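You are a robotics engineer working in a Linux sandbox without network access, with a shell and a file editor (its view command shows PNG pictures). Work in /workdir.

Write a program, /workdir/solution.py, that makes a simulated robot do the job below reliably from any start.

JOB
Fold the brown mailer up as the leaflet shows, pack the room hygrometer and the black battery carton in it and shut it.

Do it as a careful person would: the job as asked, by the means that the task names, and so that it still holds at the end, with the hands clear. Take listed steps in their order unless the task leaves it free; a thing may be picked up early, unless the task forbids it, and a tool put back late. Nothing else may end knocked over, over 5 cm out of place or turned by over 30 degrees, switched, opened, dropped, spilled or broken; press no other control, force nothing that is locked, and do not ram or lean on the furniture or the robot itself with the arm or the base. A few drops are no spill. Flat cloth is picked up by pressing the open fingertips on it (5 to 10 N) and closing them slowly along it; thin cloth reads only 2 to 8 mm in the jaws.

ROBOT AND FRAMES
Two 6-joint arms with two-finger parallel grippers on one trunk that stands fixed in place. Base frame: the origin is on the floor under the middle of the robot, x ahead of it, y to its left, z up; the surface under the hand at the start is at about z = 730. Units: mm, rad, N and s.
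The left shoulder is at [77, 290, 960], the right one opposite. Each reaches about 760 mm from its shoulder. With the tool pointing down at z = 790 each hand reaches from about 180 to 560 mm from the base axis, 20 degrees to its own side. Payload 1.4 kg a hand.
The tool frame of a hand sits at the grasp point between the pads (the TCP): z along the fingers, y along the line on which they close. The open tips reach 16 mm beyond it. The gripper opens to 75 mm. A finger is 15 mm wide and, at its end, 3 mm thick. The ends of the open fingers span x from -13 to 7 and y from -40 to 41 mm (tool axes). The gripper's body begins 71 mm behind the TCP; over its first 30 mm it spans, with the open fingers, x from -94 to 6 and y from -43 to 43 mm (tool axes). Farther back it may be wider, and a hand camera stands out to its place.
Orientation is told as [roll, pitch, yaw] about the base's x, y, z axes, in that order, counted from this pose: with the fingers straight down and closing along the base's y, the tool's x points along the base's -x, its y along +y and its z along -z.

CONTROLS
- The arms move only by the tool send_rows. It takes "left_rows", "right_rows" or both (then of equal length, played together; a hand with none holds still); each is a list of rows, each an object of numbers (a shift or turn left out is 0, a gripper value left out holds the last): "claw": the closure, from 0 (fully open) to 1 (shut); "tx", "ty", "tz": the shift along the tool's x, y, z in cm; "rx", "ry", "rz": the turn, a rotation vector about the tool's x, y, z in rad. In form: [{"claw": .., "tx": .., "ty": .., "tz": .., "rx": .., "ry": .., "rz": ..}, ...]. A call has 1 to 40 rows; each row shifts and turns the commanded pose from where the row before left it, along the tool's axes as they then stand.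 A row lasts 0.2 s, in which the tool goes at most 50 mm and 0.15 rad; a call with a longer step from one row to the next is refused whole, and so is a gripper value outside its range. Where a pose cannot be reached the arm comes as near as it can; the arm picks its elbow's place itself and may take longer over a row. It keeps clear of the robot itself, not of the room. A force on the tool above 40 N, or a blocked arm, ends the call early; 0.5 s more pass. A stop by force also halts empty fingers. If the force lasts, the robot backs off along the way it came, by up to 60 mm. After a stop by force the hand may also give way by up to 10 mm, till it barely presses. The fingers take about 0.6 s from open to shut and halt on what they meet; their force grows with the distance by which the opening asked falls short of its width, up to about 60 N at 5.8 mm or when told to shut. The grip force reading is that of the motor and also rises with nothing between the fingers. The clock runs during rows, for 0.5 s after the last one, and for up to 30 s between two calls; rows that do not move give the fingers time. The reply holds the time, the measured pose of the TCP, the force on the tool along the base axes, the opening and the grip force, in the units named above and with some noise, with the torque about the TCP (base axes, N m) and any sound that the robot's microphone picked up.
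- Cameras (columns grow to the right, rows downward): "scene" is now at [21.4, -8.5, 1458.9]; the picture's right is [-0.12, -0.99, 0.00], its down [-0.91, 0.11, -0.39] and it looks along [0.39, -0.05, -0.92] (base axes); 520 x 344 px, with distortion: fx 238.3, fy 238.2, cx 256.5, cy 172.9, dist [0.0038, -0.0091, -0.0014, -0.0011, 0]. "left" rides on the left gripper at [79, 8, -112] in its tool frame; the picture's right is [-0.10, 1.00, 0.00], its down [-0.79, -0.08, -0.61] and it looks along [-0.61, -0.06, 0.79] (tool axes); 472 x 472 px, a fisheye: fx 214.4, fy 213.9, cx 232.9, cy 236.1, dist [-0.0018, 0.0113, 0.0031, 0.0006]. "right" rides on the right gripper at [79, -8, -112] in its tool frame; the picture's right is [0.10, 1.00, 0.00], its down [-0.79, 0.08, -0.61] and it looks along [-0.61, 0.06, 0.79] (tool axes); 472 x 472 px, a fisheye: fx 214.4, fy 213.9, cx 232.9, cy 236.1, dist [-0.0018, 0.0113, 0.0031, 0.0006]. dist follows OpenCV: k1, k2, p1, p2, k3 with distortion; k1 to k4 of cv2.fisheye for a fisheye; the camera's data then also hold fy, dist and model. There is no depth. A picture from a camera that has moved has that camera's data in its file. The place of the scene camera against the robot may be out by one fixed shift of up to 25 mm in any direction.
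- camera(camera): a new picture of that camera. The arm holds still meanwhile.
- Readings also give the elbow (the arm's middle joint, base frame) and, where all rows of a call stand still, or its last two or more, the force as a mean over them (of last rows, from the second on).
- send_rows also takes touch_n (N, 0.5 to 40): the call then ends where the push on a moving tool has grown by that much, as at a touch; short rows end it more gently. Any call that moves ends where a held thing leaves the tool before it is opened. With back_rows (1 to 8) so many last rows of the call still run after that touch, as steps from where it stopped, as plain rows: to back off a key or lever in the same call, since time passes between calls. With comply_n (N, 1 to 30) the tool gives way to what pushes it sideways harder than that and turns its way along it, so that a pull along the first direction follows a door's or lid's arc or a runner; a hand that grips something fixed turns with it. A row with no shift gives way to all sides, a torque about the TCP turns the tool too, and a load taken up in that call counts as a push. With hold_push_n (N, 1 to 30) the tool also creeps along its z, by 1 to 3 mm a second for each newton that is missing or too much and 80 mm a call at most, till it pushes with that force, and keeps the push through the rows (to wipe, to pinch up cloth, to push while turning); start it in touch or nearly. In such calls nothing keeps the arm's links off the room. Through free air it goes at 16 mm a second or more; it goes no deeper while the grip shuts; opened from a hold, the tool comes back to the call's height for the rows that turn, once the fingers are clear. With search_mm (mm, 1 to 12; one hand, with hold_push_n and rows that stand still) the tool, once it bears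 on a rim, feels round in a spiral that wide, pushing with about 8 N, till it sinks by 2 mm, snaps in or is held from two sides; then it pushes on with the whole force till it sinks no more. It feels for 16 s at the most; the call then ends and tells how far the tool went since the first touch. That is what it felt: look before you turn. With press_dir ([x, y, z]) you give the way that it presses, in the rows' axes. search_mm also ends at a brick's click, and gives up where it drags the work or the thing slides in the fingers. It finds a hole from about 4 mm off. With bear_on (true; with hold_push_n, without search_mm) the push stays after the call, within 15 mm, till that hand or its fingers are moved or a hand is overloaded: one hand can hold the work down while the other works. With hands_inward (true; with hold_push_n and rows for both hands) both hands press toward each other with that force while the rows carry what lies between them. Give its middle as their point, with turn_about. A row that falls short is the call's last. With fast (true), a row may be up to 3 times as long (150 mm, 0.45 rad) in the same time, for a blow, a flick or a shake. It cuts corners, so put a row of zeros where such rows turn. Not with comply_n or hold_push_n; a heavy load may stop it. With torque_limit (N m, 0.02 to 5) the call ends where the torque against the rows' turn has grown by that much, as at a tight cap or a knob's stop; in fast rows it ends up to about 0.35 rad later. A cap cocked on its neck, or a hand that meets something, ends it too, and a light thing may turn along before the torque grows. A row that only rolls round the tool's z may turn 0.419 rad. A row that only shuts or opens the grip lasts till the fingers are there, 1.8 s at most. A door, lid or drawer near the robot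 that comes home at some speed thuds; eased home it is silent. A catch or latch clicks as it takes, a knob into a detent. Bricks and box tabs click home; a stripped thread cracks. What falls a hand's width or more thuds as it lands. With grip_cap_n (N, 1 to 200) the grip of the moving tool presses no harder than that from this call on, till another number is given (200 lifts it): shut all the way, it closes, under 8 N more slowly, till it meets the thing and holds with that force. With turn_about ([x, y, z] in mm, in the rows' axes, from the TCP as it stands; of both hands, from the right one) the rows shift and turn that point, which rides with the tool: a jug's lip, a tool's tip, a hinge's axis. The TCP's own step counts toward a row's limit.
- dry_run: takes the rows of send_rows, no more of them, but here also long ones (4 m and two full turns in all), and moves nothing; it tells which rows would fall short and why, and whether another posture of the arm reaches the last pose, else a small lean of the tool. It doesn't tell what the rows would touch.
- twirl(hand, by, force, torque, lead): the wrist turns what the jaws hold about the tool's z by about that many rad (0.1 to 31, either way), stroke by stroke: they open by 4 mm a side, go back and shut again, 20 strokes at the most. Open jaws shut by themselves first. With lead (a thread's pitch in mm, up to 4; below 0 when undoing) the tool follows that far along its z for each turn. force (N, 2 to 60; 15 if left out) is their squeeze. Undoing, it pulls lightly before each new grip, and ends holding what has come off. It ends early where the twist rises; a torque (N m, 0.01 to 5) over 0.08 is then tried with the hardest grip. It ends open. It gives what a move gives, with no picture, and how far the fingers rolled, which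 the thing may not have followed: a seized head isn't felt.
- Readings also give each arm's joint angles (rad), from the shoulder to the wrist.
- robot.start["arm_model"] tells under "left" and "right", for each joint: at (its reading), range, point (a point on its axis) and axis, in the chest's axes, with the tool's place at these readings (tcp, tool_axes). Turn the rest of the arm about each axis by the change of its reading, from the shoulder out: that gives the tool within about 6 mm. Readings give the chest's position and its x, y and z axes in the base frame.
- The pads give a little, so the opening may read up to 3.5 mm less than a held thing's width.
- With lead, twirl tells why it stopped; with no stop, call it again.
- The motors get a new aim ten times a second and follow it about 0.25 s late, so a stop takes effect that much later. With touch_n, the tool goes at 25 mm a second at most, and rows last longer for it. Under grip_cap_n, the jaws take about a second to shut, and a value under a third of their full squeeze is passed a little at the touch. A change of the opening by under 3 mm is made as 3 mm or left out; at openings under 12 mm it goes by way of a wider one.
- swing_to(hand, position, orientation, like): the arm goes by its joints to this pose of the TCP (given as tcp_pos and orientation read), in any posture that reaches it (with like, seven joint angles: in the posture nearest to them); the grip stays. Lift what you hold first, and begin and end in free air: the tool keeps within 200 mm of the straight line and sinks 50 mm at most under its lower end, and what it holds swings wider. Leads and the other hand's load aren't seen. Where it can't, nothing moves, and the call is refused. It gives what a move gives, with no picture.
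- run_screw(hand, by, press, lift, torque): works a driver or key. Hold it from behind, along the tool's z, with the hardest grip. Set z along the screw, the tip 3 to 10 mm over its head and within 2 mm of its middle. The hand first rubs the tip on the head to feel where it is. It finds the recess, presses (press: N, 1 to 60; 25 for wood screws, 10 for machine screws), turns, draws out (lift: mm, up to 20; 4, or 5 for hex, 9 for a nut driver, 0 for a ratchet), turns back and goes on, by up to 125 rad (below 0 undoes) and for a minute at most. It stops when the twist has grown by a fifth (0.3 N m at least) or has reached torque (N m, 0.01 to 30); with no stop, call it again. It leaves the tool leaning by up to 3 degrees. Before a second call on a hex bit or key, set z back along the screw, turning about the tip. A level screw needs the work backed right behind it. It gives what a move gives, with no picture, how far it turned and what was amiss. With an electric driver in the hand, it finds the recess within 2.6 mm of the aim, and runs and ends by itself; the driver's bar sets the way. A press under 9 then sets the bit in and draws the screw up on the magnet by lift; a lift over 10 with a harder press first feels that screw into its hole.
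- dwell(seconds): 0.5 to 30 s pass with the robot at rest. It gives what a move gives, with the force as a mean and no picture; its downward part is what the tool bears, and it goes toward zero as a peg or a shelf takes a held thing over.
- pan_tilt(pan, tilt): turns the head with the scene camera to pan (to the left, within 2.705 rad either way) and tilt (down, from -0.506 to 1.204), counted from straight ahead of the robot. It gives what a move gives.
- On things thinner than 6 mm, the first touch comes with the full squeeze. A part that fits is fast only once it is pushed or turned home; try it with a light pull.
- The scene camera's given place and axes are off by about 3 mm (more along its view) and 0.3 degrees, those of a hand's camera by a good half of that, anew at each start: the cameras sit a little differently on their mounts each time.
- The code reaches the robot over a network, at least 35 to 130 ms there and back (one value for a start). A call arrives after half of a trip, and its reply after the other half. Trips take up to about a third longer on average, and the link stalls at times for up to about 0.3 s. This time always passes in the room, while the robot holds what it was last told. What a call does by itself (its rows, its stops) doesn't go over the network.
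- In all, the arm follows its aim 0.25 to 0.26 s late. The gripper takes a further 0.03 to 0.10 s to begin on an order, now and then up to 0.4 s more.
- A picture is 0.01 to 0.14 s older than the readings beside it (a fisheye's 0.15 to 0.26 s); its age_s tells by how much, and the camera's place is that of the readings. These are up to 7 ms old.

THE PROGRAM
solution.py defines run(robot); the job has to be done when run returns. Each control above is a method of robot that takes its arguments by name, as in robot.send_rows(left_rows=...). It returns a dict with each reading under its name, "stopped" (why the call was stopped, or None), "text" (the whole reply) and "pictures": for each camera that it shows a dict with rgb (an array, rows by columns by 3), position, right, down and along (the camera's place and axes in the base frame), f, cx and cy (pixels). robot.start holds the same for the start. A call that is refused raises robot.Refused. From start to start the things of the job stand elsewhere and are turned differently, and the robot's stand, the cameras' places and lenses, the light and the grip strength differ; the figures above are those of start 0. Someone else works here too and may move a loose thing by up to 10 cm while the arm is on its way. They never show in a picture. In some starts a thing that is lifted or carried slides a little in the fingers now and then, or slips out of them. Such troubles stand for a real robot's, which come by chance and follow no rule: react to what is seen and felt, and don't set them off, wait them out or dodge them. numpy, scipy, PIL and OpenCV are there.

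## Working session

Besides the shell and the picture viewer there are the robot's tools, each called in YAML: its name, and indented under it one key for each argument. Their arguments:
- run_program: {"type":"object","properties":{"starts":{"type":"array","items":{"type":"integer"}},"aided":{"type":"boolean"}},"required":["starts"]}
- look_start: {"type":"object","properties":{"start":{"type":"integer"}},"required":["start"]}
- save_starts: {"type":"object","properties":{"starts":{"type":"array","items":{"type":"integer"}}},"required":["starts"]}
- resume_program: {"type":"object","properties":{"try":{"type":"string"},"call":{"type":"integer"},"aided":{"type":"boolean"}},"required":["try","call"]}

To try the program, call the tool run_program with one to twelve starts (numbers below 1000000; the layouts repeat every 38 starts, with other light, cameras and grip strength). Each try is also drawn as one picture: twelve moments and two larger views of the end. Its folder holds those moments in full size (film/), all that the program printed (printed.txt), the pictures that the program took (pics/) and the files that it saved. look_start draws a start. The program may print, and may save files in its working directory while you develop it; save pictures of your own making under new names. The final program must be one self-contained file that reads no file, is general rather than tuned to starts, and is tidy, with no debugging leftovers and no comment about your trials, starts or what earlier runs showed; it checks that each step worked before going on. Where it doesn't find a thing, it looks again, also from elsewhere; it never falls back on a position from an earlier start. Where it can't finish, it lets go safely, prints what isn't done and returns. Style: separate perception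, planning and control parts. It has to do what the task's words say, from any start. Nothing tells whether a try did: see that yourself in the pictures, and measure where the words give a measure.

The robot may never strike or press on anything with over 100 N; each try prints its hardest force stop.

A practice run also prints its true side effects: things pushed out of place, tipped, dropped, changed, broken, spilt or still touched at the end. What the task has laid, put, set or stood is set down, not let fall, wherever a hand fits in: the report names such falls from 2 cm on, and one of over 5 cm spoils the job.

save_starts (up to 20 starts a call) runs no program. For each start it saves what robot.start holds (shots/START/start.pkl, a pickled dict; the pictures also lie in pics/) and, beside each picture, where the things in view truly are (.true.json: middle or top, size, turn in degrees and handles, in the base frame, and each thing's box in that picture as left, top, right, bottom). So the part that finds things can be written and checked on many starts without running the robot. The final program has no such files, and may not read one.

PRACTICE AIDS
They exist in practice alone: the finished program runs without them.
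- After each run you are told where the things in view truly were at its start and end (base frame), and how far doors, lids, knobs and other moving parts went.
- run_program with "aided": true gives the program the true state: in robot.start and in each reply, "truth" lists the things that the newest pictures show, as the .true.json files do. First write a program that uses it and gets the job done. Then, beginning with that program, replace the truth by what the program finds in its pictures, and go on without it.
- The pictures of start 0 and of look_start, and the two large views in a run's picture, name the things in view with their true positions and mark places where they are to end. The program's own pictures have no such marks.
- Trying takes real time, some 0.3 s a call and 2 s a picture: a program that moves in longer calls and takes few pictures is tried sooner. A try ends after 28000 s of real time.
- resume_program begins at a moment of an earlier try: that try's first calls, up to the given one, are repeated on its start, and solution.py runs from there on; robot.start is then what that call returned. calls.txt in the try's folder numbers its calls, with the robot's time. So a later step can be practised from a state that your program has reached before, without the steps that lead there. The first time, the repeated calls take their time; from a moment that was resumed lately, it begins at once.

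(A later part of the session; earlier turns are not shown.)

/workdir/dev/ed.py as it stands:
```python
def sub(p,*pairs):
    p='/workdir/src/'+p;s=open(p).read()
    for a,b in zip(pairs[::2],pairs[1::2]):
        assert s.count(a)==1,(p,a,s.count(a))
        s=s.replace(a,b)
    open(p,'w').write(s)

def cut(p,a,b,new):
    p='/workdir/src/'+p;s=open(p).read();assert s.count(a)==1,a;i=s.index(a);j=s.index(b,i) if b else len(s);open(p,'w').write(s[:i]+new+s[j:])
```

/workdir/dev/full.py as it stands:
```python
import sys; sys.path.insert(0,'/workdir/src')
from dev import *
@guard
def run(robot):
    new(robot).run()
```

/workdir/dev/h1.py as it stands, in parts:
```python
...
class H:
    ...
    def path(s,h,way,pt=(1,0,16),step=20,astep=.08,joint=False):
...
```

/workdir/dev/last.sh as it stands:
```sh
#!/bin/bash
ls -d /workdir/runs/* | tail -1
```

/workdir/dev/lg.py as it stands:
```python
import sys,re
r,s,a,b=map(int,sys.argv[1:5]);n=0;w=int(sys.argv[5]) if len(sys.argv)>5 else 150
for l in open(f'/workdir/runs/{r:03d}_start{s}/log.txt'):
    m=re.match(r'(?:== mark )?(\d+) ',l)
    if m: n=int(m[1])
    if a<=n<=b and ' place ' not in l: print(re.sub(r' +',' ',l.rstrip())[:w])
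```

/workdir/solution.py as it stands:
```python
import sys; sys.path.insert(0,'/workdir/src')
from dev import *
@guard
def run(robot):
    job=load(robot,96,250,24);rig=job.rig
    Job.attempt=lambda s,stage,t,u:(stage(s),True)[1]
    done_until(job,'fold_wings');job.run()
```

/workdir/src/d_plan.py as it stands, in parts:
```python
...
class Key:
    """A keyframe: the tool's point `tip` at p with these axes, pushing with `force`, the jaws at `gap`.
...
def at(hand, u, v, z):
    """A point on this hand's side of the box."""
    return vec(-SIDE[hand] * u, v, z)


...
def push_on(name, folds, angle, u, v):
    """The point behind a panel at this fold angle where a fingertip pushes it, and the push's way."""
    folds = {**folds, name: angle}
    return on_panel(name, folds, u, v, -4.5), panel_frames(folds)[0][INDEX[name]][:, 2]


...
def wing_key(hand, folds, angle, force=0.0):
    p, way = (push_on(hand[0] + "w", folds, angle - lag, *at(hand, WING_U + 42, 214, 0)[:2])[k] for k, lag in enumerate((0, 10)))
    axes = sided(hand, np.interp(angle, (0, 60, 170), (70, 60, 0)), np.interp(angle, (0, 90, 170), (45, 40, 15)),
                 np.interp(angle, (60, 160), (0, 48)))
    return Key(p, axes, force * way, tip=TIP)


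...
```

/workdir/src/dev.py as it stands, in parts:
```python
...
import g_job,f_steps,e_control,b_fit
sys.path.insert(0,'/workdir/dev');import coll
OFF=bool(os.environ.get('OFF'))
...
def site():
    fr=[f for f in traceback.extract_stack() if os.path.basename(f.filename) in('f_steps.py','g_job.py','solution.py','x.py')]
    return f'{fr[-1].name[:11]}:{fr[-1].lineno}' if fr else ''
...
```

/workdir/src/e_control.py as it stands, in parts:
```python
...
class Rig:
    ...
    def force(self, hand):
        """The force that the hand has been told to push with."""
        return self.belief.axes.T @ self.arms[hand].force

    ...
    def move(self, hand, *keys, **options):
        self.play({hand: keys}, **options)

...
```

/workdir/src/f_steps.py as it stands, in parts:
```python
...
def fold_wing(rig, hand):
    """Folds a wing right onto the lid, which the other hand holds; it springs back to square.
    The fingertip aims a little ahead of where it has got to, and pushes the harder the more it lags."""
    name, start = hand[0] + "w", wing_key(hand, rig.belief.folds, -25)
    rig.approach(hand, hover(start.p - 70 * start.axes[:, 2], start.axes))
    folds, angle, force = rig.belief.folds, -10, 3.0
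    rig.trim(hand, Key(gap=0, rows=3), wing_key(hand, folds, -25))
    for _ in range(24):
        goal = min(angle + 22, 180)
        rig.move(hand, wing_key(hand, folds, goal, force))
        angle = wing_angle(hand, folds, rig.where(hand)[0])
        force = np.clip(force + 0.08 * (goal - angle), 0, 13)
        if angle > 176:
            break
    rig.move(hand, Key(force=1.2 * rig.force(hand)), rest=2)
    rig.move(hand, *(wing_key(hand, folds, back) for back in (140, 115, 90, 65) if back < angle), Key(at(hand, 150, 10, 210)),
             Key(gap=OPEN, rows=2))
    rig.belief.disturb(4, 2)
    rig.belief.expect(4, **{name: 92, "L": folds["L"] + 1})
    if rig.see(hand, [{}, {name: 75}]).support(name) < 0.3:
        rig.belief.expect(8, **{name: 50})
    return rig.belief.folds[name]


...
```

```bash
cd /workdir; cat $(sh dev/last.sh)/log.txt | cut -c1-200
```

```text
== mark 250 fold_wings 390,34,-93 t460
251 fold_wings:142 l -439,-144,240 e0,-1,0 F1,-1,-1 g74 r 518,-97,236 e-1,-2,-4 F-3,-3,-2 g75 box3,8,1,y-0   
252 hold_lid:504 l -135,70,247 e1,-5,-3 F1,-6,-2 g74 box3,8,1,y-0  CLEAR 169,561,1 
253 LOOK l q0.86 c6 n50 tip -138,64,248 box1,4,1,y0 
254 hold_lid:505 l -62,75,173 e0,1,-3 F-1,-2,3 g2/58 box2,13,1,y0 L=2 [ometer -37,6,13,y91] [carton 49,1,11,y-92]  
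255 hold_lid:507 l -63,75,171 e-1,1,-4 F-2,-1,12 g2/58 box2,13,2,y0   
== mark 255   fold_wing 394,32,-93 t472
256 fold_wing:514 r 184,93,191 e1,-3,-6 F0,-4,-2 g75 box2,13,2,y0   
257 LOOK r q0.72 c11 n49 tip 186,86,192 box3,10,2,y0 
258 fold_wing:516 r 133,95,147 e0,0,0 F1,-1,1 g0/45 box3,10,2,y0   
259 fold_wing:519 r 139,66,148 e0,-3,-1 F0,6,0 g0/44 box3,10,2,y0 rw=13  
260 fold_wing:519 r 133,52,148 e0,1,-2 F1,5,0 g0/44 box3,10,2,y0 rw=31  
261 fold_wing:519 r 123,40,147 e0,1,-3 F3,4,0 g0/44 box2,10,2,y0 rw=51  
262 fold_wing:519 r 109,31,148 e0,-2,-2 F1,4,0 g0/44 box2,10,2,y0 rw=76  
263 fold_wing:519 r 90,27,149 e-2,-4,-1 F1,3,-1 g0/44 box2,10,2,y0 rw=102  
264 fold_wing:519 r 73,34,147 e-3,-3,-3 F1,3,0 g0/44 box2,10,2,y0 rw=127  
265 fold_wing:519 r 61,47,150 e-2,-1,0 F1,-2,2 g0/44 box2,10,2,y0 rw=152  
266 fold_wing:519 r 56,61,146 e0,-2,-4 F3,-5,0 g0/44 box2,10,2,y0 rw=172  
267 fold_wing:519 r 56,64,143 e1,-4,-6 F3,-7,-1 g0/44 box3,11,2,y0   
268 fold_wing:519 r 56,65,143 e1,-4,-6 F4,-6,-1 g0/45 box3,12,2,y0   
269 fold_wing:519 r 56,65,144 e1,-3,-5 F2,-7,0 g0/45 box4,12,2,y1   
270 fold_wing:519 r 56,66,144 e1,-3,-5 F2,-6,0 g0/44 box4,12,2,y1   
271 fold_wing:524 r 56,66,145 e1,-2,-4 F2,-6,0 g0/45 box4,12,2,y1   
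272 fold_wing:525 r 148,12,211 e-2,2,1 F-1,1,-1 g75 box4,12,2,y1 rw=101  
273 LOOK r q0.68 c4 n61 s38,28 tip 146,2,210 box2,4,2,y-0  L~2(2) rw~94(101)/0.6
274 let_go:35 l -118,70,232 e-1,4,0 F0,-4,-1 g75 box2,4,1,y-0   
275 fold_wings:148 l -444,-145,239 e-1,4,0 F-2,3,1 g75 box2,4,1,y-0   
276 hold_lid:504 r 136,69,245 e0,-2,-5 F-1,-5,-2 g75 box2,4,1,y-0  [spacer -571,60,13,y2]  
277 LOOK r q0.79 c2 n41 tip 136,68,245 box2,4,1,y-0 
278 hold_lid:505 r 64,69,174 e2,0,-2 F1,-1,4 g2/58 box2,5,1,y-0  [carton 50,-8,11,y-92]  
279 hold_lid:507 r 65,67,170 e3,-2,-5 F2,-2,12 g2/58 box2,5,2,y-0   
== mark 279   fold_wing 405,31,-92 t513
280 fold_wing:514 l -183,85,195 e0,-6,-4 F1,-6,-2 g75 box2,5,2,y-0  CLEAR 171,188,1 
281 LOOK l q0.86 c3 n42 tip -184,79,195 box2,2,2,y0 
282 fold_wing:516 l -133,91,146 e0,1,-3 F-1,0,1 g0/40 box2,2,2,y0  CLEAR 300,138,0 
283 fold_wing:519 l -137,59,143 e2,-5,-6 F-1,6,-1 g0/40 box3,1,2,y1 lw=9  
284 fold_wing:519 l -135,50,143 e-4,6,-6 F-3,7,0 g0/40 box4,-1,2,y2 B=90 L=0 lw=14  
285 fold_wing:519 l -128,46,145 e-2,9,-4 F-2,7,0 g0/40 box4,-2,2,y2 lw=21 [ometer -35,-10,13,y94]  
286 fold_wing:519 l -122,39,145 e-3,7,-4 F-4,7,0 g0/39 box4,-2,2,y2 lw=36 [carton 52,-13,11,y-90]  
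287 fold_wing:519 l -116,32,145 e-5,3,-3 F-5,6,0 g0/40 box4,-2,2,y2 lw=57  
288 fold_wing:519 l -93,17,145 e8,-10,-3 F-2,4,0 g0/40 box4,-2,2,y2 lw=108  
289 fold_wing:519 l -67,29,152 e11,-2,4 F-1,0,1 g0/39 box2,3,2,y0 lw=141 [ometer -37,-5,13,y91] [carton 49,-10,12,y-93]  
290 fold_wing:519 l -51,50,154 e10,3,5 F0,1,1 g0/40 box2,3,2,y-1 lw=172  
291 fold_wing:519 l -54,59,143 e1,-5,-6 F-3,-9,1 g0/40 box0,7,2,y-3  [ometer -39,0,13,y89]  
292 fold_wing:519 l -54,60,143 e1,-4,-6 F-2,-8,0 g0/40 box0,7,2,y-3   
293 fold_wing:519 l -55,61,143 e0,-3,-5 F-2,-6,0 g0/40 box-1,8,2,y-3  [carton 46,-7,12,y-95]  
294 fold_wing:519 l -55,61,144 e0,-3,-5 F-2,-7,-1 g0/40 box-1,8,2,y-3   
295 fold_wing:519 l -55,62,144 e0,-3,-5 F-3,-8,0 g0/39 box-1,8,2,y-3   
296 fold_wing:524 l -55,62,145 e0,-2,-4 F-2,-5,-1 g0/39 box-1,8,2,y-3,t1 L=2  
297 fold_wing:525 l -150,11,209 e0,1,-1 F0,0,-2 g75 box0,8,2,y-3 lw=102  
298 LOOK l q0.72 c3 n44 s33,26 tip -149,1,208 box1,1,2,y-1  L~2(1) lw~93(102)/0.5
299 let_go:35 r 118,65,233 e1,0,1 F0,-1,-3 g75 box2,-1,1,y-0   
300 fold_wings:148 l -437,-174,240 e1,0,0 F-1,2,2 g75 box2,-1,1,y-0   
== mark 300 shut 415,32,-94 t549
301 hold_wing:536 l -96,-4,135 e1,0,1 F-1,-1,0 g75 box2,-1,1,y-0   
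302 LOOK l q0.71 c4 n38 tip -95,1,133 box2,2,1,y-0  lw~97(102)/0.7
303 hold_wing:537 l -96,37,106 e2,0,-1 F-1,-3,2 g2/58 box1,3,2,y-0 lw=90  
304 hold_wing:539 l -98,36,103 e-1,-1,-4 F0,0,8 g2/58 box1,3,1,y-0   
== mark 304   crease_tuck 413,33,-94 t559
305 crease_tuck:561 r 95,67,249 e2,0,-5 F0,0,-1 g75 box1,3,1,y-0   
306 LOOK r q0.76 c2 n42 tip 100,66,248 box5,2,1,y-0 
307 crease_tuck:562 r 61,66,219 e1,-1,-5 F1,-1,2 g2/58 box5,2,1,y-0   
308 crease_tuck:565 r 60,37,198 e0,-1,-2 F2,-1,4 g2/58 box5,3,2,y1 T=77  
309 crease_tuck:566 r 60,47,213 e0,0,-3 F2,-3,-1 g2/58 box3,2,2,y-0 T=42  
310 let_go:35 r 110,15,253 e-2,-1,1 F-2,2,0 g75 box3,2,1,y-0 T=39  
== mark 310   wedge_tuck 413,36,-94 t577
311 wedge_tuck:577 r 2,44,246 e2,3,-9 F3,-4,-2 g75 box3,2,1,y-0   
312 LOOK r q0.58 c1 n26 tip 3,46,247 box3,3,1,y-0  T~44(39)/0.1
313 wedge_tuck:579 r 1,41,228 e1,0,4 F-1,4,2 g75 box3,3,1,y-0 T=46  
314 wedge_tuck:582 r 0,42,220 e0,6,0 F-2,6,2 g62 box3,3,1,y-0 T=52  
315 wedge_tuck:582 r 0,38,214 e0,4,-2 F1,1,4 g65 box3,3,1,y-0 T=59  
316 wedge_tuck:582 r -1,31,209 e-1,1,0 F1,1,5 g68 box3,3,1,y-0 T=70  
317 wedge_tuck:582 r -1,29,203 e-1,2,2 F1,2,6 g63 box3,3,1,y-0 T=78  
318 wedge_tuck:582 r -1,19,192 e-1,-8,-1 F1,-2,4 g57 box3,3,2,y-0 T=93  
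319 wedge_tuck:582 r 0,21,185 e0,-7,0 F3,-4,3 g50 box3,3,2,y-0 T=101  
320 wedge_tuck:582 r 0,26,181 e0,-4,1 F2,-5,3 g44 box3,3,2,y-0 T=108  
321 wedge_tuck:582 r 0,32,178 e0,0,2 F3,-4,5 g37 box3,3,2,y-1 T=115  
322 wedge_tuck:584 r -1,31,178 e-1,-1,2 F0,2,7 g38 box3,3,2,y-1   
323 leave_wing:546 l -248,-4,133 e-1,-2,-2 F1,2,-2 g50 box3,4,1,y-1   
324 leave_wing:547 l -432,-172,239 e2,-1,-1 F2,-2,-2 g74 box3,4,1,y-1   
== mark 324   close_lid 412,37,-94 t603
325 close_lid:591 r 0,-55,55 e0,-6,-6 F-1,-1,4 g41 box3,8,1,y-1 L=78 T=109 [ometer -35,0,13,y91]  
326 close_lid:594 r 6,-23,81 e6,-1,-10 F3,-2,2 g65 box3,8,1,y-1 L=80 T=98 [carton 51,-6,11,y-93]  
327 close_lid:596 r 6,-29,61 e6,-3,-7 F0,0,9 g65 box3,8,1,y-1 L=91 T=89  
328 close_lid:597 r 6,-32,58 e6,-5,-10 F1,-1,17 g65 box3,8,1,y-1   
329 close_lid:599 r 2,-21,148 e2,1,-2 F0,0,-1 g74 box3,9,1,y-1   
330 LOOK r q0.76 c0 n47 s48,41,29,13 tip 3,-29,147 box5,1,1,y-1  L~89(91)/0.0 T~89(88)/0.7
331 shut:158 l -428,-185,239 e2,-2,-1 F2,-2,0 g74 r 528,-110,238 e0,-1,-3 F-2,-2,-1 g74 box5,1,1,y-1  [spacer -572,108,13,y4]  
!! The mailer is folded, packed and shut. 
END 331 lt=83 lo=90 li=96 lfe=90 lbe=90 rfe=90 rt=81 ro=90 ri=98 rbe=90 F=89 B=91 lw=91 L=91 T=88 rw=100
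```

View /workdir/runs/102_start24/film.png

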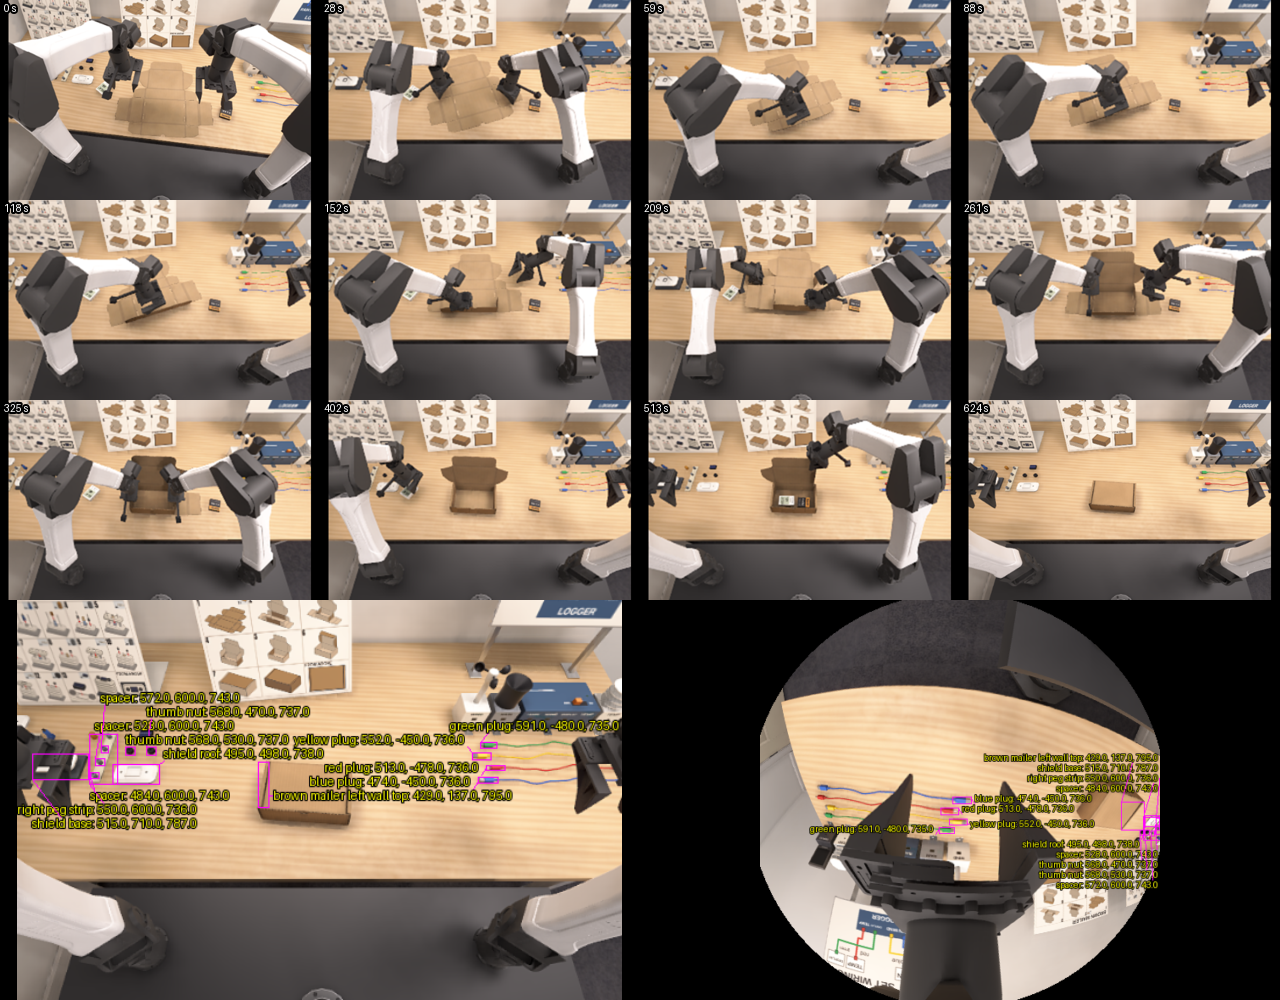

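```bash
cd /workdir; python3 - <<'E'
import sys;sys.path.insert(0,'/workdir/dev')
from ed import sub,cut
sub('f_steps.py','''        if angle > 176:
            break
    rig.move(hand, Key(force=1.2 * rig.force(hand)), rest=2)
''','''        if angle > 165:
            rig.move(hand, wing_key(hand, folds, 180, 6), rest=2)
            break
''','''**{name: 92, "L"''','''**{name: 94, "L"''')
sub('d_plan.py','''    p, way = (push_on(hand[0] + "w", folds, angle - lag, *at(hand, WING_U + 42, 214, 0)[:2])[k] for k, lag in enumerate((0, 10)))
''','''    name, spot = hand[0] + "w", at(hand, WING_U + 42, 214, 0)[:2]
    p, way = push_on(name, folds, angle, *spot)[0], push_on(name, folds, angle - 10, *spot)[1]
''')
E
cp dev/full.py solution.py; cp -r src src_bak_1830
```

```text
(no output)
```

run_program:
  starts: [29,12,16,27]
  aided: true

```text
start 29: the program ran to its end; ended at 671 s after 361 calls; force stops 3, the hardest at 83 N; side effects: none; picture: runs/103_start29/film.png
truly, at the start (base frame, mm): brown mailer middle [273.0, 132.0, 731.0], turned -64.0 degrees; room hygrometer middle [280.0, 402.0, 740.0], turned -145.0 degrees; brown mailer inside top [276.0, 134.0, 733.0], turned -64.0 degrees; black battery carton middle [270.0, -261.0, 738.0], turned -8.0 degrees; brown mailer right front ear middle [246.0, -32.0, 731.0], turned to -0.0 degrees (shut 90.0, open 0.0); brown mailer right outer wall middle [335.0, 7.0, 731.0], turned to 0.0 degrees (shut 90.0, open 0.0); brown mailer right wall top middle [351.0, -24.0, 731.0], turned to 0.0 degrees (shut 90.0, open 0.0); brown mailer right inner wall middle [366.0, -55.0, 731.0], turned to 0.0 degrees (shut 90.0, open 0.0); brown mailer front wall middle [185.0, 88.0, 731.0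], turned to 0.0 degrees (shut 90.0, open 0.0); brown mailer left back ear middle [299.0, 296.0, 731.0], turned to 0.0 degrees (shut 90.0, open 0.0); brown mailer right back ear middle [419.0, 55.0, 731.0], turned to 0.0 degrees (shut 90.0, open 0.0); brown mailer left wall top middle [195.0, 289.0, 731.0], turned to 0.0 degrees (shut 90.0, open 0.0); brown mailer left outer wall middle [210.0, 257.0, 731.0], turned to 0.0 degrees (shut 90.0, open 0.0); brown mailer left lid wing middle [394.0, 327.0, 731.0], turned to 0.0 degrees (shut 90.0, open 0.0); brown mailer left inner wall middle [179.0, 319.0, 731.0], turned to 0.0 degrees (shut 90.0, open 0.0); brown mailer back wall middle [360.0, 176.0, 731.0], turned to -0.0 degrees (shut 90.0, open 0.0)
truly, at the end (base frame, mm): brown mailer middle [339.0, -32.0, 731.0], turned -79.0 degrees; room hygrometer middle [280.0, 402.0, 740.0], turned -145.0 degrees; brown mailer inside top [343.0, -31.0, 733.0], turned -79.0 degrees; black battery carton middle [305.0, -312.0, 738.0], turned -75.0 degrees; blue plug middle [374.0, -400.0, 736.0], turned 0.0 degrees; shield roof middle [395.0, 548.0, 738.0], turned -90.0 degrees; red plug middle [413.0, -428.0, 736.0], turned 0.0 degrees; yellow plug middle [452.0, -400.0, 736.0], turned 0.0 degrees; thumb nut middle [468.0, 520.0, 737.0], turned -90.0 degrees; thumb nut middle [468.0, 580.0, 737.0], turned -90.0 degrees; green plug middle [491.0, -430.0, 735.0], turned 0.0 degrees; right peg strip middle [450.0, 650.0, 736.0], turned -90.0 degrees; spacer middle [472.0, 650.0, 743.0], turned -90.0 degrees; brown mailer right inner wall middle [378.0, -238.0, 732.0], turned to 0.0 degrees (shut 90.0, open 0.0); solar cell middle [528.0, 550.0, 735.0], turned -90.0 degrees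; brown mailer right wall top middle [371.0, -204.0, 732.0], turned to -0.0 degrees (shut 90.0, open 0.0)
truly, parts that move: brown mailer right front ear turns from 90 (shut) to 0 (open) degrees: -0 at the start, -2.3 to 164.5 on the way, 86.3 at the end; brown mailer right outer wall turns from 90 (shut) to 0 (open) degrees: 0 at the start, 0 to 0.2 on the way, 0.1 at the end; brown mailer right wall top turns from 90 (shut) to 0 (open) degrees: 0 at the start, 0 to 0 on the way, -0 at the end; brown mailer right inner wall turns from 90 (shut) to 0 (open) degrees: 0 at the start, 0 to 0 on the way, 0 at the end; brown mailer front wall turns from 90 (shut) to 0 (open) degrees: 0 at the start, 0 to 135.6 on the way, 78.2 at the end; brown mailer left back ear turns from 90 (shut) to 0 (open) degrees: 0 at the start, 0 to 0.2 on the way, 0.2 at the end; brown mailer right back ear turns from 90 (shut) to 0 (open) degrees: 0 at the start, 0 to 0.8 on the way, 0.2 at the end; brown mailer left wall top turns from 90 (shut) to 0 (open) degrees: 0 at the start, 0 to 0.1 on the way, -0 at the end

start 12: the program ran to its end; ended at 726 s after 333 calls; force stops 0; side effects: none; picture: runs/103_start12/film.png
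truly, at the start (base frame, mm): brown mailer middle [281.0, -85.0, 731.0], turned -64.0 degrees; room hygrometer middle [260.0, 321.0, 740.0], turned 28.0 degrees; brown mailer inside top [284.0, -84.0, 733.0], turned -64.0 degrees; black battery carton middle [302.0, -367.0, 738.0], turned 179.0 degrees; brown mailer right wall top middle [359.0, -242.0, 731.0], turned to 0.0 degrees (shut 90.0, open 0.0); brown mailer left back ear middle [307.0, 79.0, 731.0], turned to 0.0 degrees (shut 90.0, open 0.0); brown mailer right outer wall middle [343.0, -211.0, 731.0], turned to 0.0 degrees (shut 90.0, open 0.0); brown mailer right inner wall middle [374.0, -273.0, 731.0], turned to 0.0 degrees (shut 90.0, open 0.0); brown mailer left lid wing middle [403.0, 110.0, 731.0], turned to 0.0 degrees (shut 90.0, open 0.0); brown mailer right front ear middle [254.0, -249.0, 731.0], turned to -0.0 degrees (shut 90.0, open 0.0); brown mailer right back ear middle [427.0, -163.0, 731.0], turned to 0.0 degrees (shut 90.0, open 0.0); brown mailer left outer wall middle [218.0, 40.0, 731.0], turned to 0.0 degrees (shut 90.0, open 0.0); brown mailer back wall middle [369.0, -42.0, 731.0], turned to -0.0 degrees (shut 90.0, open 0.0); brown mailer left wall top middle [203.0, 71.0, 731.0], turned to 0.0 degrees (shut 90.0, open 0.0); brown mailer lid middle [455.0, 1.0, 731.0], turned to 0.0 degrees (shut 90.0, open 0.0); brown mailer left inner wall middle [188.0, 102.0, 731.0], turned to 0.0 degrees (shut 90.0, open 0.0)
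truly, at the end (base frame, mm): brown mailer middle [380.0, 14.0, 732.0], turned -107.0 degrees; room hygrometer middle [260.0, 321.0, 740.0], turned 28.0 degrees; brown mailer inside top [384.0, 13.0, 733.0], turned -107.0 degrees; black battery carton middle [302.0, -367.0, 738.0], turned 179.0 degrees; blue plug middle [374.0, -500.0, 736.0], turned 0.0 degrees; spacer middle [384.0, 550.0, 743.0], turned -90.0 degrees; shield roof middle [395.0, 448.0, 738.0], turned -90.0 degrees; red plug middle [413.0, -528.0, 736.0], turned 0.0 degrees; spacer middle [428.0, 550.0, 743.0], turned -90.0 degrees; yellow plug middle [452.0, -500.0, 736.0], turned 0.0 degrees; thumb nut middle [468.0, 480.0, 737.0], turned -90.0 degrees; right peg strip middle [450.0, 550.0, 736.0], turned -90.0 degrees; thumb nut middle [468.0, 420.0, 737.0], turned -90.0 degrees; spacer middle [472.0, 550.0, 743.0], turned -90.0 degrees; shield base middle [415.0, 660.0, 787.0], turned -90.0 degrees; green plug middle [491.0, -530.0, 735.0], turned 0.0 degrees
truly, parts that move: brown mailer right wall top turns from 90 (shut) to 0 (open) degrees: 0 at the start, 0 to 3.1 on the way, 0.8 at the end; brown mailer left back ear turns from 90 (shut) to 0 (open) degrees: 0 at the start, 0 to 167.5 on the way, 87.5 at the end; brown mailer right outer wall turns from 90 (shut) to 0 (open) degrees: 0 at the start, 0 to 4.7 on the way, -0 at the end; brown mailer right inner wall turns from 90 (shut) to 0 (open) degrees: 0 at the start, 0 to 0.1 on the way, -0 at the end; brown mailer left lid wing turns from 90 (shut) to 0 (open) degrees: 0 at the start, 0 to 1.3 on the way, 1.2 at the end; brown mailer right front ear turns from 90 (shut) to 0 (open) degrees: -0 at the start, -1.2 to 172 on the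 way, 89.2 at the end; brown mailer right back ear turns from 90 (shut) to 0 (open) degrees: 0 at the start, 0 to 171.9 on the way, 89 at the end; brown mailer left outer wall turns from 90 (shut) to 0 (open) degrees: 0 at the start, 0 to 8.3 on the way, 0.5 at the end

start 16: the program ran to its end; ended at 1148 s after 585 calls; force stops 0; side effects: none; picture: runs/103_start16/film.png
truly, at the start (base frame, mm): brown mailer middle [425.0, 52.0, 731.0], turned 161.0 degrees; room hygrometer middle [396.0, 329.0, 740.0], turned -5.0 degrees; brown mailer inside top [423.0, 49.0, 733.0], turned 161.0 degrees; black battery carton middle [415.0, -328.0, 738.0], turned 134.0 degrees; brown mailer right outer wall middle [292.0, 97.0, 731.0], turned to 0.0 degrees (shut 90.0, open 0.0); brown mailer right wall top middle [259.0, 108.0, 731.0], turned to 0.0 degrees (shut 90.0, open 0.0); brown mailer right front ear middle [328.0, 187.0, 731.0], turned to -0.0 degrees (shut 90.0, open 0.0); brown mailer right inner wall middle [226.0, 119.0, 731.0], turned to 0.0 degrees (shut 90.0, open 0.0); brown mailer right lid wing middle [248.0, -95.0, 731.0], turned to 0.0 degrees (shut 90.0, open 0.0); brown mailer right back ear middle [266.0, 4.0, 731.0], turned to 0.0 degrees (shut 90.0, open 0.0); brown mailer front wall middle [456.0, 145.0, 731.0], turned to 0.0 degrees (shut 90.0, open 0.0); brown mailer lid middle [362.0, -132.0, 731.0], turned to 0.0 degrees (shut 90.0, open 0.0); brown mailer back wall middle [393.0, -41.0, 731.0], turned to -0.0 degrees (shut 90.0, open 0.0); brown mailer tuck flap middle [333.0, -220.0, 731.0], turned to -0.0 degrees (shut 90.0, open 0.0); brown mailer left lid wing middle [476.0, -172.0, 731.0], turned to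 0.0 degrees (shut 90.0, open 0.0); brown mailer left outer wall middle [557.0, 7.0, 731.0], turned to 0.0 degrees (shut 90.0, open 0.0)
truly, at the end (base frame, mm): brown mailer middle [405.0, -21.0, 731.0], turned -90.0 degrees; room hygrometer middle [392.0, 289.0, 740.0], turned -9.0 degrees; brown mailer inside top [409.0, -21.0, 733.0], turned -90.0 degrees; black battery carton middle [416.0, -330.0, 738.0], turned 132.0 degrees; blue plug middle [474.0, -500.0, 736.0], turned 0.0 degrees; spacer middle [484.0, 550.0, 743.0], turned -90.0 degrees; shield roof middle [495.0, 448.0, 738.0], turned -90.0 degrees; red plug middle [513.0, -528.0, 736.0], turned 0.0 degrees; spacer middle [528.0, 550.0, 743.0], turned -90.0 degrees; right peg strip middle [550.0, 550.0, 736.0], turned -90.0 degrees; yellow plug middle [552.0, -500.0, 736.0], turned 0.0 degrees; thumb nut middle [568.0, 480.0, 737.0], turned -90.0 degrees; shield base middle [515.0, 660.0, 787.0], turned -90.0 degrees; thumb nut middle [568.0, 420.0, 737.0], turned -90.0 degrees; spacer middle [572.0, 550.0, 743.0], turned -90.0 degrees; brown mailer left inner wall middle [404.0, 162.0, 777.0], turned to 54.4 degrees (shut 90.0, open 0.0)
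truly, parts that move: brown mailer right outer wall turns from 90 (shut) to 0 (open) degrees: 0 at the start, 0 to 90.4 on the way, 89.7 at the end; brown mailer right wall top turns from 90 (shut) to 0 (open) degrees: 0 at the start, 0 to 84.6 on the way, 76.2 at the end; brown mailer right front ear turns from 90 (shut) to 0 (open) degrees: -0 at the start, -4.3 to 170.5 on the way, 89.6 at the end; brown mailer right inner wall turns from 90 (shut) to 0 (open) degrees: 0 at the start, 0 to 111.9 on the way, 102.9 at the end; brown mailer right lid wing turns from 90 (shut) to 0 (open) degrees: 0 at the start, 0 to 1.4 on the way, 1.1 at the end; brown mailer right back ear turns from 90 (shut) to 0 (open) degrees: 0 at the start, 0 to 167.7 on the way, 89.6 at the end; brown mailer front wall turns from 90 (shut) to 0 (open) degrees: 0 at the start, 0 to 137.8 on the way, 91.1 at the end; brown mailer lid turns from 90 (shut) to 0 (open) degrees: 0 at the start, -1.5 to 0.1 on the way, -0.4 at the end

start 27: the program ran to its end; ended at 543 s after 269 calls; force stops 0; side effects: none; picture: runs/103_start27/film.png
truly, at the start (base frame, mm): brown mailer middle [376.0, 4.0, 731.0], turned -113.0 degrees; room hygrometer middle [303.0, 449.0, 740.0], turned -52.0 degrees; brown mailer inside top [380.0, 3.0, 733.0], turned -113.0 degrees; black battery carton middle [409.0, -296.0, 738.0], turned 21.0 degrees; brown mailer right outer wall middle [321.0, -124.0, 731.0], turned to 0.0 degrees (shut 90.0, open 0.0); brown mailer right wall top middle [307.0, -156.0, 731.0], turned to 0.0 degrees (shut 90.0, open 0.0); brown mailer right front ear middle [234.0, -81.0, 731.0], turned to -0.0 degrees (shut 90.0, open 0.0); brown mailer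 right inner wall middle [293.0, -188.0, 731.0], turned to 0.0 degrees (shut 90.0, open 0.0); brown mailer right back ear middle [412.0, -158.0, 731.0], turned to 0.0 degrees (shut 90.0, open 0.0); brown mailer front wall middle [286.0, 43.0, 731.0], turned to 0.0 degrees (shut 90.0, open 0.0); brown mailer back wall middle [466.0, -34.0, 731.0], turned to -0.0 degrees (shut 90.0, open 0.0); brown mailer left front ear middle [340.0, 166.0, 731.0], turned to -0.0 degrees (shut 90.0, open 0.0); brown mailer right lid wing middle [509.0, -184.0, 731.0], turned to 0.0 degrees (shut 90.0, open 0.0); brown mailer left outer wall middle [431.0, 133.0, 731.0], turned to 0.0 degrees (shut 90.0, open 0.0); brown mailer lid middle [555.0, -72.0, 731.0], turned to 0.0 degrees (shut 90.0, open 0.0); brown mailer left wall top middle [445.0, 165.0, 731.0], turned to 0.0 degrees (shut 90.0, open 0.0)
truly, at the end (base frame, mm): brown mailer middle [404.0, 4.0, 731.0], turned -102.0 degrees; room hygrometer middle [303.0, 449.0, 740.0], turned -52.0 degrees; brown mailer inside top [408.0, 3.0, 733.0], turned -102.0 degrees; black battery carton middle [409.0, -297.0, 738.0], turned 20.0 degrees; blue plug middle [424.0, -400.0, 736.0], turned 0.0 degrees; shield roof middle [445.0, 548.0, 738.0], turned -90.0 degrees; red plug middle [463.0, -428.0, 736.0], turned 0.0 degrees; spacer middle [434.0, 650.0, 743.0], turned -90.0 degrees; yellow plug middle [502.0, -400.0, 736.0], turned 0.0 degrees; thumb nut middle [518.0, 520.0, 737.0], turned -90.0 degrees; spacer middle [478.0, 650.0, 743.0], turned -90.0 degrees; thumb nut middle [518.0, 580.0, 737.0], turned -90.0 degrees; green plug middle [541.0, -430.0, 735.0], turned 0.0 degrees; right peg strip middle [500.0, 650.0, 736.0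], turned -90.0 degrees; spacer middle [522.0, 650.0, 743.0], turned -90.0 degrees; brown mailer right inner wall middle [361.0, -201.0, 733.0], turned to -0.1 degrees (shut 90.0, open 0.0)
truly, parts that move: brown mailer right outer wall turns from 90 (shut) to 0 (open) degrees: 0 at the start, 0 to 2.2 on the way, 0.5 at the end; brown mailer right wall top turns from 90 (shut) to 0 (open) degrees: 0 at the start, 0 to 2.9 on the way, 0.6 at the end; brown mailer right front ear turns from 90 (shut) to 0 (open) degrees: -0 at the start, -5.9 to 172 on the way, 71.2 at the end; brown mailer right inner wall turns from 90 (shut) to 0 (open) degrees: 0 at the start, -0.1 to 0 on the way, -0.1 at the end; brown mailer right back ear turns from 90 (shut) to 0 (open) degrees: 0 at the start, 0 to 171.5 on the way, 89.3 at the end; brown mailer front wall turns from 90 (shut) to 0 (open) degrees: 0 at the start, 0 to 139 on the way, 64.1 at the end; brown mailer back wall turns from 90 (shut) to 0 (open) degrees: -0 at the start, -0.2 to 88.9 on the way, 41.1 at the end; brown mailer left front ear turns from 90 (shut) to 0 (open) degrees: -0 at the start, -5.9 to 172 on the way, 71.7 at the end
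```

```bash
cd /workdir; grep '!!\|EXC\|END' runs/103_*/log.txt | cut -c1-250
```

```text
runs/103_start12/log.txt:!! Trouble in rolling one side wall: the walls stand unevenly in the grip ['first_wall:101', 'clamp_ears:346']
runs/103_start12/log.txt:!! Trouble in rolling one side wall: the walls slipped in the grip ['first_wall:101', 'clamp_ears:343']
runs/103_start12/log.txt:!! Trouble in rolling one side wall: stopped in row 4 (right hand): the arm was blocked; the commanded pose is now the measured one ['first_wall:102', 'roll_wall:364', 'move:194', 'play:176']
runs/103_start12/log.txt:!! Trouble in rolling one side wall: the walls slipped in the grip ['first_wall:101', 'clamp_ears:343']
runs/103_start12/log.txt:!! Not done: rolling one side wall; rolling the other side wall; packing the hygrometer; packing the battery carton; folding the lid's wings; shutting the lid 
runs/103_start12/log.txt:END 333 rt=1 lbe=88 ro=-0 ri=-0 lw=1 rfe=89 rbe=89 lo=0 B=42 lt=-0 L=-0 li=-0 lfe=82 F=77 rw=1 T=-0
runs/103_start16/log.txt:!! Trouble in rolling one side wall: the left wall did not click in ['first_wall:103', 'seat_wall:392']
runs/103_start16/log.txt:!! Trouble in rolling one side wall: the walls slipped in the grip ['first_wall:101', 'clamp_ears:343']
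runs/103_start16/log.txt:!! Trouble in rolling the other side wall: the left wall did not click in ['second_wall:113', 'seat_wall:392']
runs/103_start16/log.txt:!! Trouble in rolling the other side wall: the left wall did not click in ['second_wall:113', 'seat_wall:392']
runs/103_start16/log.txt:!! Trouble in rolling the other side wall: the left wall did not click in ['second_wall:113', 'seat_wall:392']
runs/103_start16/log.txt:!! Trouble in rolling the other side wall: the left wall did not click in ['second_wall:113', 'seat_wall:392']
runs/103_start16/log.txt:!! Not done: rolling the other side wall; packing the hygrometer; packing the battery carton; folding the lid's wings; shutting the lid 
runs/103_start16/log.txt:END 585 ro=90 rt=76 rfe=90 ri=103 rw=1 rbe=90 F=91 L=-0 B=88 T=0 lw=1 lo=11 lbe=89 lfe=89 lt=12 li=54
runs/103_start27/log.txt:!! Trouble in rolling one side wall: the walls stand unevenly in the grip ['first_wall:101', 'clamp_ears:346']
runs/103_start27/log.txt:!! Trouble in rolling one side wall: the right hand grips too hard ['first_wall:101', 'clamp_ears:330', 'grip_lightly:30']
runs/103_start27/log.txt:!! Trouble in rolling one side wall: the walls slipped in the grip ['first_wall:101', 'clamp_ears:343']
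runs/103_start27/log.txt:!! Trouble in rolling one side wall: the walls stand unevenly in the grip ['first_wall:101', 'clamp_ears:346']
runs/103_start27/log.txt:!! Not done: rolling one side wall; rolling the other side wall; packing the hygrometer; packing the battery carton; folding the lid's wings; shutting the lid 
runs/103_start27/log.txt:END 269 ro=0 rt=1 rfe=71 ri=-0 rbe=89 F=64 B=41 lfe=72 rw=4 lo=0 L=-0 lt=-0 li=0 lbe=89 lw=-1 T=-1
runs/103_start29/log.txt:!! Trouble in folding the ears of one side: stopped in row 8 (right hand): the arm was blocked; the commanded pose is now the measured one ['first_ears:85', 'fold_ears:79', '<genexpr>:79', 'fold_back_ear:256']
runs/103_start29/log.txt:!! Trouble in folding the ears of one side: stopped in row 12 (right hand): the force on the tool passed its limit at 83 N (the readings are from after the stop); the commanded pose is now the measured o ['first_ears:85', 'fo
runs/103_start29/log.txt:!! Trouble in folding the ears of one side: stopped in row 13 (right hand): the arm was blocked (forearm on something outside); the commanded pose is now the measured one ['first_ears:85', 'fold_ears:79', '<genexpr>:79', 'fol
runs/103_start29/log.txt:!! Trouble in folding the ears of one side: stopped in row 12 (right hand): the force on the tool passed its limit at 40 N (the readings are from after the stop); the commanded pose is now the measured o ['first_ears:85', 'fo
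runs/103_start29/log.txt:!! Not done: folding the ears of one side; folding the ears of the other side; rolling one side wall; rolling the other side wall; packing the hygrometer; packing the battery carton; folding the lid's wi 
runs/103_start29/log.txt:END 361 rfe=86 ro=0 rt=-0 ri=0 F=78 lbe=0 rbe=0 lt=-0 lo=0 lw=0 li=0 B=-0 rw=0 lfe=-1 L=-0 T=0
```

```bash
cd /workdir; grep '== mark' runs/103_start27/log.txt | cut -c1-60 | tr '\n' ';'; echo; n=$(grep -m1 'mark.*first_wall' runs/103_start27/log.txt | awk '{print $3}'); python3 dev/lg.py 103 27 $((n-6)) $((n+75)) 170
```

```text
== mark 0 survey 0,0,0 t0;== mark 3 raise_front 366,-1,-113 t3;== mark 12   pinch_front 396,-19,-116 t23;== mark 25   pinch_front 396,-21,-116 t47;== mark 39 set_front 391,-18,-115 t74;== mark 40   press_front 391,-18,-115 t76;== mark 46 first_ears 388,-19,-115 t89;== mark 74 second_ears 380,-8,-93 t141;== mark 99 first_wall 379,-6,-93 t192;== mark 113   clamp_ears 384,-3,-94 t226;== mark 142 first_wall 381,-5,-92 t291;== mark 149   clamp_ears 382,-4,-92 t306;== mark 182 first_wall 383,1,-96 t374;== mark 189   clamp_ears 383,1,-96 t388;== mark 225 first_wall 402,-10,-106 t461;== mark 241   clamp_ears 416,2,-105 t490;
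93 reach_under:234 r 144,92,12 e1,0,1 F1,3,-3 g0/43 box-2,2,18,y-0,t9
94 reach_under:235 l -71,-69,27 e0,-2,-1 F-2,-2,10 g2/59 box-1,2,3,y-0,t1 lo=1 rbe=31
95 fold_back_e:260 r 65,85,6 e-2,-7,-8 F0,-3,2 g0/42 box-1,2,1,y-0 rbe=172
96 fold_back_e:262 r 133,90,102 e-2,0,2 F0,2,-2 g75 box-1,2,2,y-0 rbe=89
97 LOOK r q0.60 c2 n124 s63,53,52,52 tip 131,88,104 box-1,1,2,y-0 rbe~89(89)/0.7
98 leave_front:195 l -72,-78,98 e0,1,0 F-1,-1,-1 g75 box-1,1,1,y-0 F=78
99 LOOK l q0.62 c0 n114 s65,64,64 tip -71,-75,99 box-1,4,1,y-0 F~79(78)/0.8
== mark 99 first_wall 379,-6,-93 t192
100 first_wall:92 r 478,-84,242 e-2,0,2 F1,2,0 g75 box-1,4,1,y-0
101 hold_back_e:274 l -105,88,84 e0,-3,-2 F-3,-6,0 g75 box-1,4,1,y-0
102 LOOK l q0.54 c6 n123 tip -102,84,81 box0,2,1,y-0
103 hold_back_e:276 l -104,89,40 e1,-1,-4 F-2,-4,1 g10 box0,2,1,y-0
104 grip:18 l -104,90,40 e1,-1,-4 F-1,-4,2 g2/59 box-1,2,1,y-0 lbe=93
105 hold_back_e:279 l -104,88,39 e1,-2,-5 F-1,-2,10 g2/60 box-1,2,2,y-0
106 turn_back:294 l -106,46,44 e-1,-3,-2 F-1,-3,12 g2/59 box-1,2,1,y-0 B=49
107 hold_back_e:274 r 103,47,87 e-2,-3,-2 F2,-5,0 g75 box-1,2,1,y-1 lbe=95
108 LOOK r q0.64 c2 n107 tip 104,48,87 box1,-1,1,y0 B~49(50) lbe~92(95)
109 hold_back_e:276 r 107,51,47 e2,1,0 F4,-6,1 g9 box1,-1,1,y0
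110 grip:18 r 103,54,48 e-2,4,1 F3,-4,1 g2/59 box2,1,2,y1 rbe=92
111 hold_back_e:279 r 103,55,46 e-2,5,-1 F-1,3,12 g2/59 box2,1,2,y1
112 let_go:35 l -98,-12,90 e1,1,1 F0,2,0 g75 box2,0,2,y1 lbe=90
113 turn_back:294 r 103,31,35 e-2,2,2 r0,2,-2 F0,1,8 g2/59 box2,0,1,y1 B=78 rbe=94
== mark 113 clamp_ears 384,-3,-94 t226
114 look_along:306 l -160,-21,120 e0,-2,-2 F0,-4,0 g75 box2,0,1,y1
115 LOOK l q0.67 c2 n91 tip -162,-13,120 box1,4,1,y0 B~76(78) rbe~93(94)
116 clamp_ears:326 l -104,-32,97 e1,0,0 F1,2,1 g75 box1,4,1,y0
117 LOOK l q0.65 c3 n97 tip -103,-31,95 box1,3,1,y-0
118 clamp_ears:328 l -105,-2,16 e0,-2,-2 F-1,-3,1 g30 box1,3,1,y-0
119 clamp_ears:329 l -104,0,18 e1,0,0 F1,-1,-2 g30 box1,3,1,y-0
120 grip_lightl:26 l -104,2,18 e1,2,0 F1,0,0 g3/9 box1,3,1,y-0 lbe=93 lfe=93
121 clamp_ears:332 l -105,-3,7 e-1,-4,-1 F-1,-2,8 g3/8 r 104,25,28 e-1,1,2 r0,3,-2 F1,-2,8 g2/59 box1,4,1,y-0 B=89 F=82
122 grip:17 l -104,-3,6 e-1,-4,-1 F-1,-4,10 g2/33 box1,4,1,y-0
123 grip:18 l -104,-3,6 e-1,-4,-1 F-1,-4,10 g2/59 box1,4,1,y-0
124 clamp_ears:337 l -104,-3,6 e-1,-5,-1 F-1,-3,12 g2/59 box1,4,1,y-0
125 let_go:35 r 103,-13,85 e2,1,1 F-1,1,-2 g75 box1,4,1,y1 rbe=89
126 look_along:306 r 161,-20,118 e1,0,-1 F0,-4,0 g75 box1,4,1,y1
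127 LOOK r q0.62 c5 n84 s44,16,7,46 tip 157,-23,119 box0,3,1,y1 F~82(82) B~89(89)
!! Trouble in rolling one side wall: the walls stand unevenly in the grip ['first_wall:101', 'clamp_ears:346']
128 let_go:35 r 185,-25,172 e0,-1,-1 F0,1,-1 g75 box0,3,1,y-0
129 rise:51 r 184,-22,194 e0,1,0 F0,-1,-1 g75 box0,3,1,y-0
130 <lambda>:54 r 480,-91,238 e-2,0,-1 F-1,-2,-2 g75 box0,3,1,y-0
131 <lambda>:54 r 475,-91,227 e-6,0,-13 F0,0,2 g75 box0,3,1,y-0
132 let_go:35 l -104,-19,64 e0,2,2 F1,3,-1 g75 box0,2,1,y-0 B=40 F=78 lbe=91 lfe=91
133 rise:51 l -104,-19,111 e0,2,1 F0,-1,-2 g75 box0,2,1,y-0
134 <lambda>:54 l -480,-134,240 e-1,0,-1 F3,-3,-2 g75 box0,2,1,y-0
135 <lambda>:54 l -483,-137,221 e-3,-3,-20 F-1,2,2 g75 box0,2,1,y-0
136 LOOK s q0.51 c1 n144 at 378,-6,-92 box-2,6,1,y-1 B~80(40)/0.6 ro~2(0)/0.6 rt~1(1)/0.4 ri~0(0)/0.6 lo~2(0)/0.7 lt~0(-0)/0.4 li~-0(0)/0.7
137 overlook:73 l -105,-85,208 e2,-2,-2 F-2,-4,-1 g75 box-2,6,1,y-1
138 LOOK l q0.62 c2 n107 s34,46,53,56,57 tip -104,-87,209 box0,3,1,y-1 B~41(40)/0.6 rt~1(1)/0.5 ri~1(0)/0.4 lt~-1(-0)/0.3 li~-1(0)/0.6
138 LOOK l q0.62 c1 n108 s57,58,52,38,44 tip -104,-88,209 box0,3,1,y-1 rt~1(1)/0.5 ri~1(0)/0.4 lo~3(0)/0.5 lt~-1(-0)/0.3 li~-1(0)/0.6
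139 take_stock:91 l -481,-134,239 e-1,-4,0 F2,-3,-1 g75 box0,3,1,y-1
140 overlook:73 r 112,-79,208 e-2,-2,-2 F3,-2,-1 g75 box0,3,1,y-1
141 LOOK r q0.62 c2 n104 s54,40,47,53,55 tip 113,-79,209 box0,3,1,y-1 B~39(40)/0.6 rt~2(1)/0.4 ri~0(0)/0.5 lt~-0(-0)/0.5 li~-0(0)/0.7
141 LOOK r q0.62 c1 n104 s55,55,44,43,45 tip 113,-79,209 box0,3,1,y-1 ro~1(0)/0.5 rt~1(1)/0.4 ri~-0(0)/0.5 lt~-0(-0)/0.5 li~-0(0)/0.7
142 take_stock:91 r 479,-94,237 e0,-3,-2 F-3,-2,-3 g75 box0,3,1,y-1
== mark 142 first_wall 381,-5,-92 t291
143 first_wall:92 r 480,-94,238 e0,-3,-2 F-2,-1,-2 g75 box0,3,1,y-1
144 hold_back_e:274 l -101,56,86 e4,-2,-5 F-2,-6,0 g75 box0,3,1,y-1
145 LOOK l q0.61 c2 n119 tip -100,56,85 box0,2,1,y-1 rt~1(1)/0.3 ri~-0(0)/0.2 lt~-0(-0)/0.6 li~0(0)/0.5
146 hold_back_e:276 l -107,59,48 e-2,1,-1 F0,1,0 g9 box0,2,1,y-1
147 grip:18 l -107,59,48 e-2,1,-1 F0,-3,3 g2/59 box-5,-1,2,y-2 lbe=94
148 hold_back_e:279 l -107,59,47 e-2,1,-2 F0,-3,9 g2/59 box-5,-1,2,y-2
149 turn_back:294 l -106,27,33 e-2,-2,1 F-1,0,7 g2/59 box-4,0,1,y-2 B=80
== mark 149 clamp_ears 382,-4,-92 t306
150 look_along:306 r 162,-22,119 e2,-2,-1 F0,-4,0 g75 box-4,0,1,y-2
151 LOOK r q0.64 c2 n93 tip 167,-16,120 box0,4,1,y-1 B~80(80) rt~0(1)/0.4 ri~-2(-0)/0.6 lbe~91(95) lt~-1(-0)/0.0 li~0(0)/0.0
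152 match_back:317 l -100,42,36 e1,5,-1 F-1,-2,8 g2/59 box0,7,2,y-3 B=72 lbe=97
153 LOOK r q0.65 c7 n96 tip 167,-13,120 box0,6,2,y-2 B~71(72)/0.6 rt~0(1)/0.4 ri~-2(-0)/0.6 lt~-1(-0)/0.0 li~0(0)/0.0
154 match_back:317 l -101,40,37 e1,5,-1 F-1,-2,6 g2/58 box0,6,2,y-2 B=70
155 LOOK r q0.67 c3 n97 tip 167,-12,120 box0,5,2,y-1 B~70(70)/0.6 rt~0(1)/0.5 ri~-3(-0)/0.6 lt~-1(-0)/0.0 li~-0(0)/0.0
156 clamp_ears:326 r 105,-33,96 e0,-1,0 F2,-1,0 g75 box0,5,2,y-1
157 LOOK r q0.63 c7 n109 tip 105,-33,96 box0,4,2,y-1 rt~2(1)/0.2 ri~-3(-0)/0.6 lt~-0(-0)/0.3 li~0(0)/0.8
158 clamp_ears:328 r 107,-2,23 e2,-2,-2 F1,-3,1 g30 box0,4,2,y-1
159 clamp_ears:329 r 103,2,26 e-2,2,1 F1,-1,0 g30 box0,4,2,y-1
160 grip_lightl:26 r 103,2,26 e-2,2,1 F0,-1,1 g1/20 box0,4,2,y-1 rfe=93
161 grip_lightl:29 r 103,2,26 e-2,2,1 F0,-1,1 g15 box0,4,2,y-1 rfe=91
162 grip_lightl:26 r 103,2,26 e-2,2,1 F1,-1,0 g1/39 box0,4,2,y-1 rfe=93
163 grip_lightl:29 r 103,2,26 e-2,2,1 F1,-1,0 g14 box0,4,2,y-1 rfe=91
164 grip_lightl:26 r 103,3,26 e-2,3,1 F0,-1,0 g1/48 box0,4,2,y-1 rfe=93
165 grip_lightl:29 r 103,3,26 e-2,3,1 F1,-2,1 g14 box0,4,2,y-1 rfe=91
166 grip_lightl:26 r 102,3,27 e-3,3,1 F0,-1,0 g0/48 box0,4,2,y-1 rfe=93
167 grip_lightl:29 r 102,2,27 e-3,2,1 F0,-1,0 g14 box0,4,2,y-1 rfe=91
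!! Trouble in rolling one side wall: the right hand grips too hard ['first_wall:101', 'clamp_ears:330', 'grip_lightly:30']
168 let_go:35 r 105,-21,83 e0,1,2 F0,0,-2 g75 box0,4,2,y-1
169 rise:51 r 104,-19,112 e-1,3,2 F0,1,-2 g75 box0,4,2,y-1
170 <lambda>:54 r 489,-69,238 e1,-1,-2 F-2,-1,-2 g75 box0,4,2,y-1
171 <lambda>:54 r 484,-66,228 e-4,1,-11 r-1,0,3 F1,-1,1 g75 box0,4,2,y-1
172 let_go:35 l -101,5,93 e-3,0,1 F2,3,-1 g75 box0,3,2,y-1 B=43 lbe=91
173 rise:51 l -100,10,114 e-2,3,4 F-1,1,-2 g75 box0,3,2,y-1
174 <lambda>:54 l -469,-155,239 e0,-2,-2 F1,-2,-1 g75 box0,3,2,y-1
```

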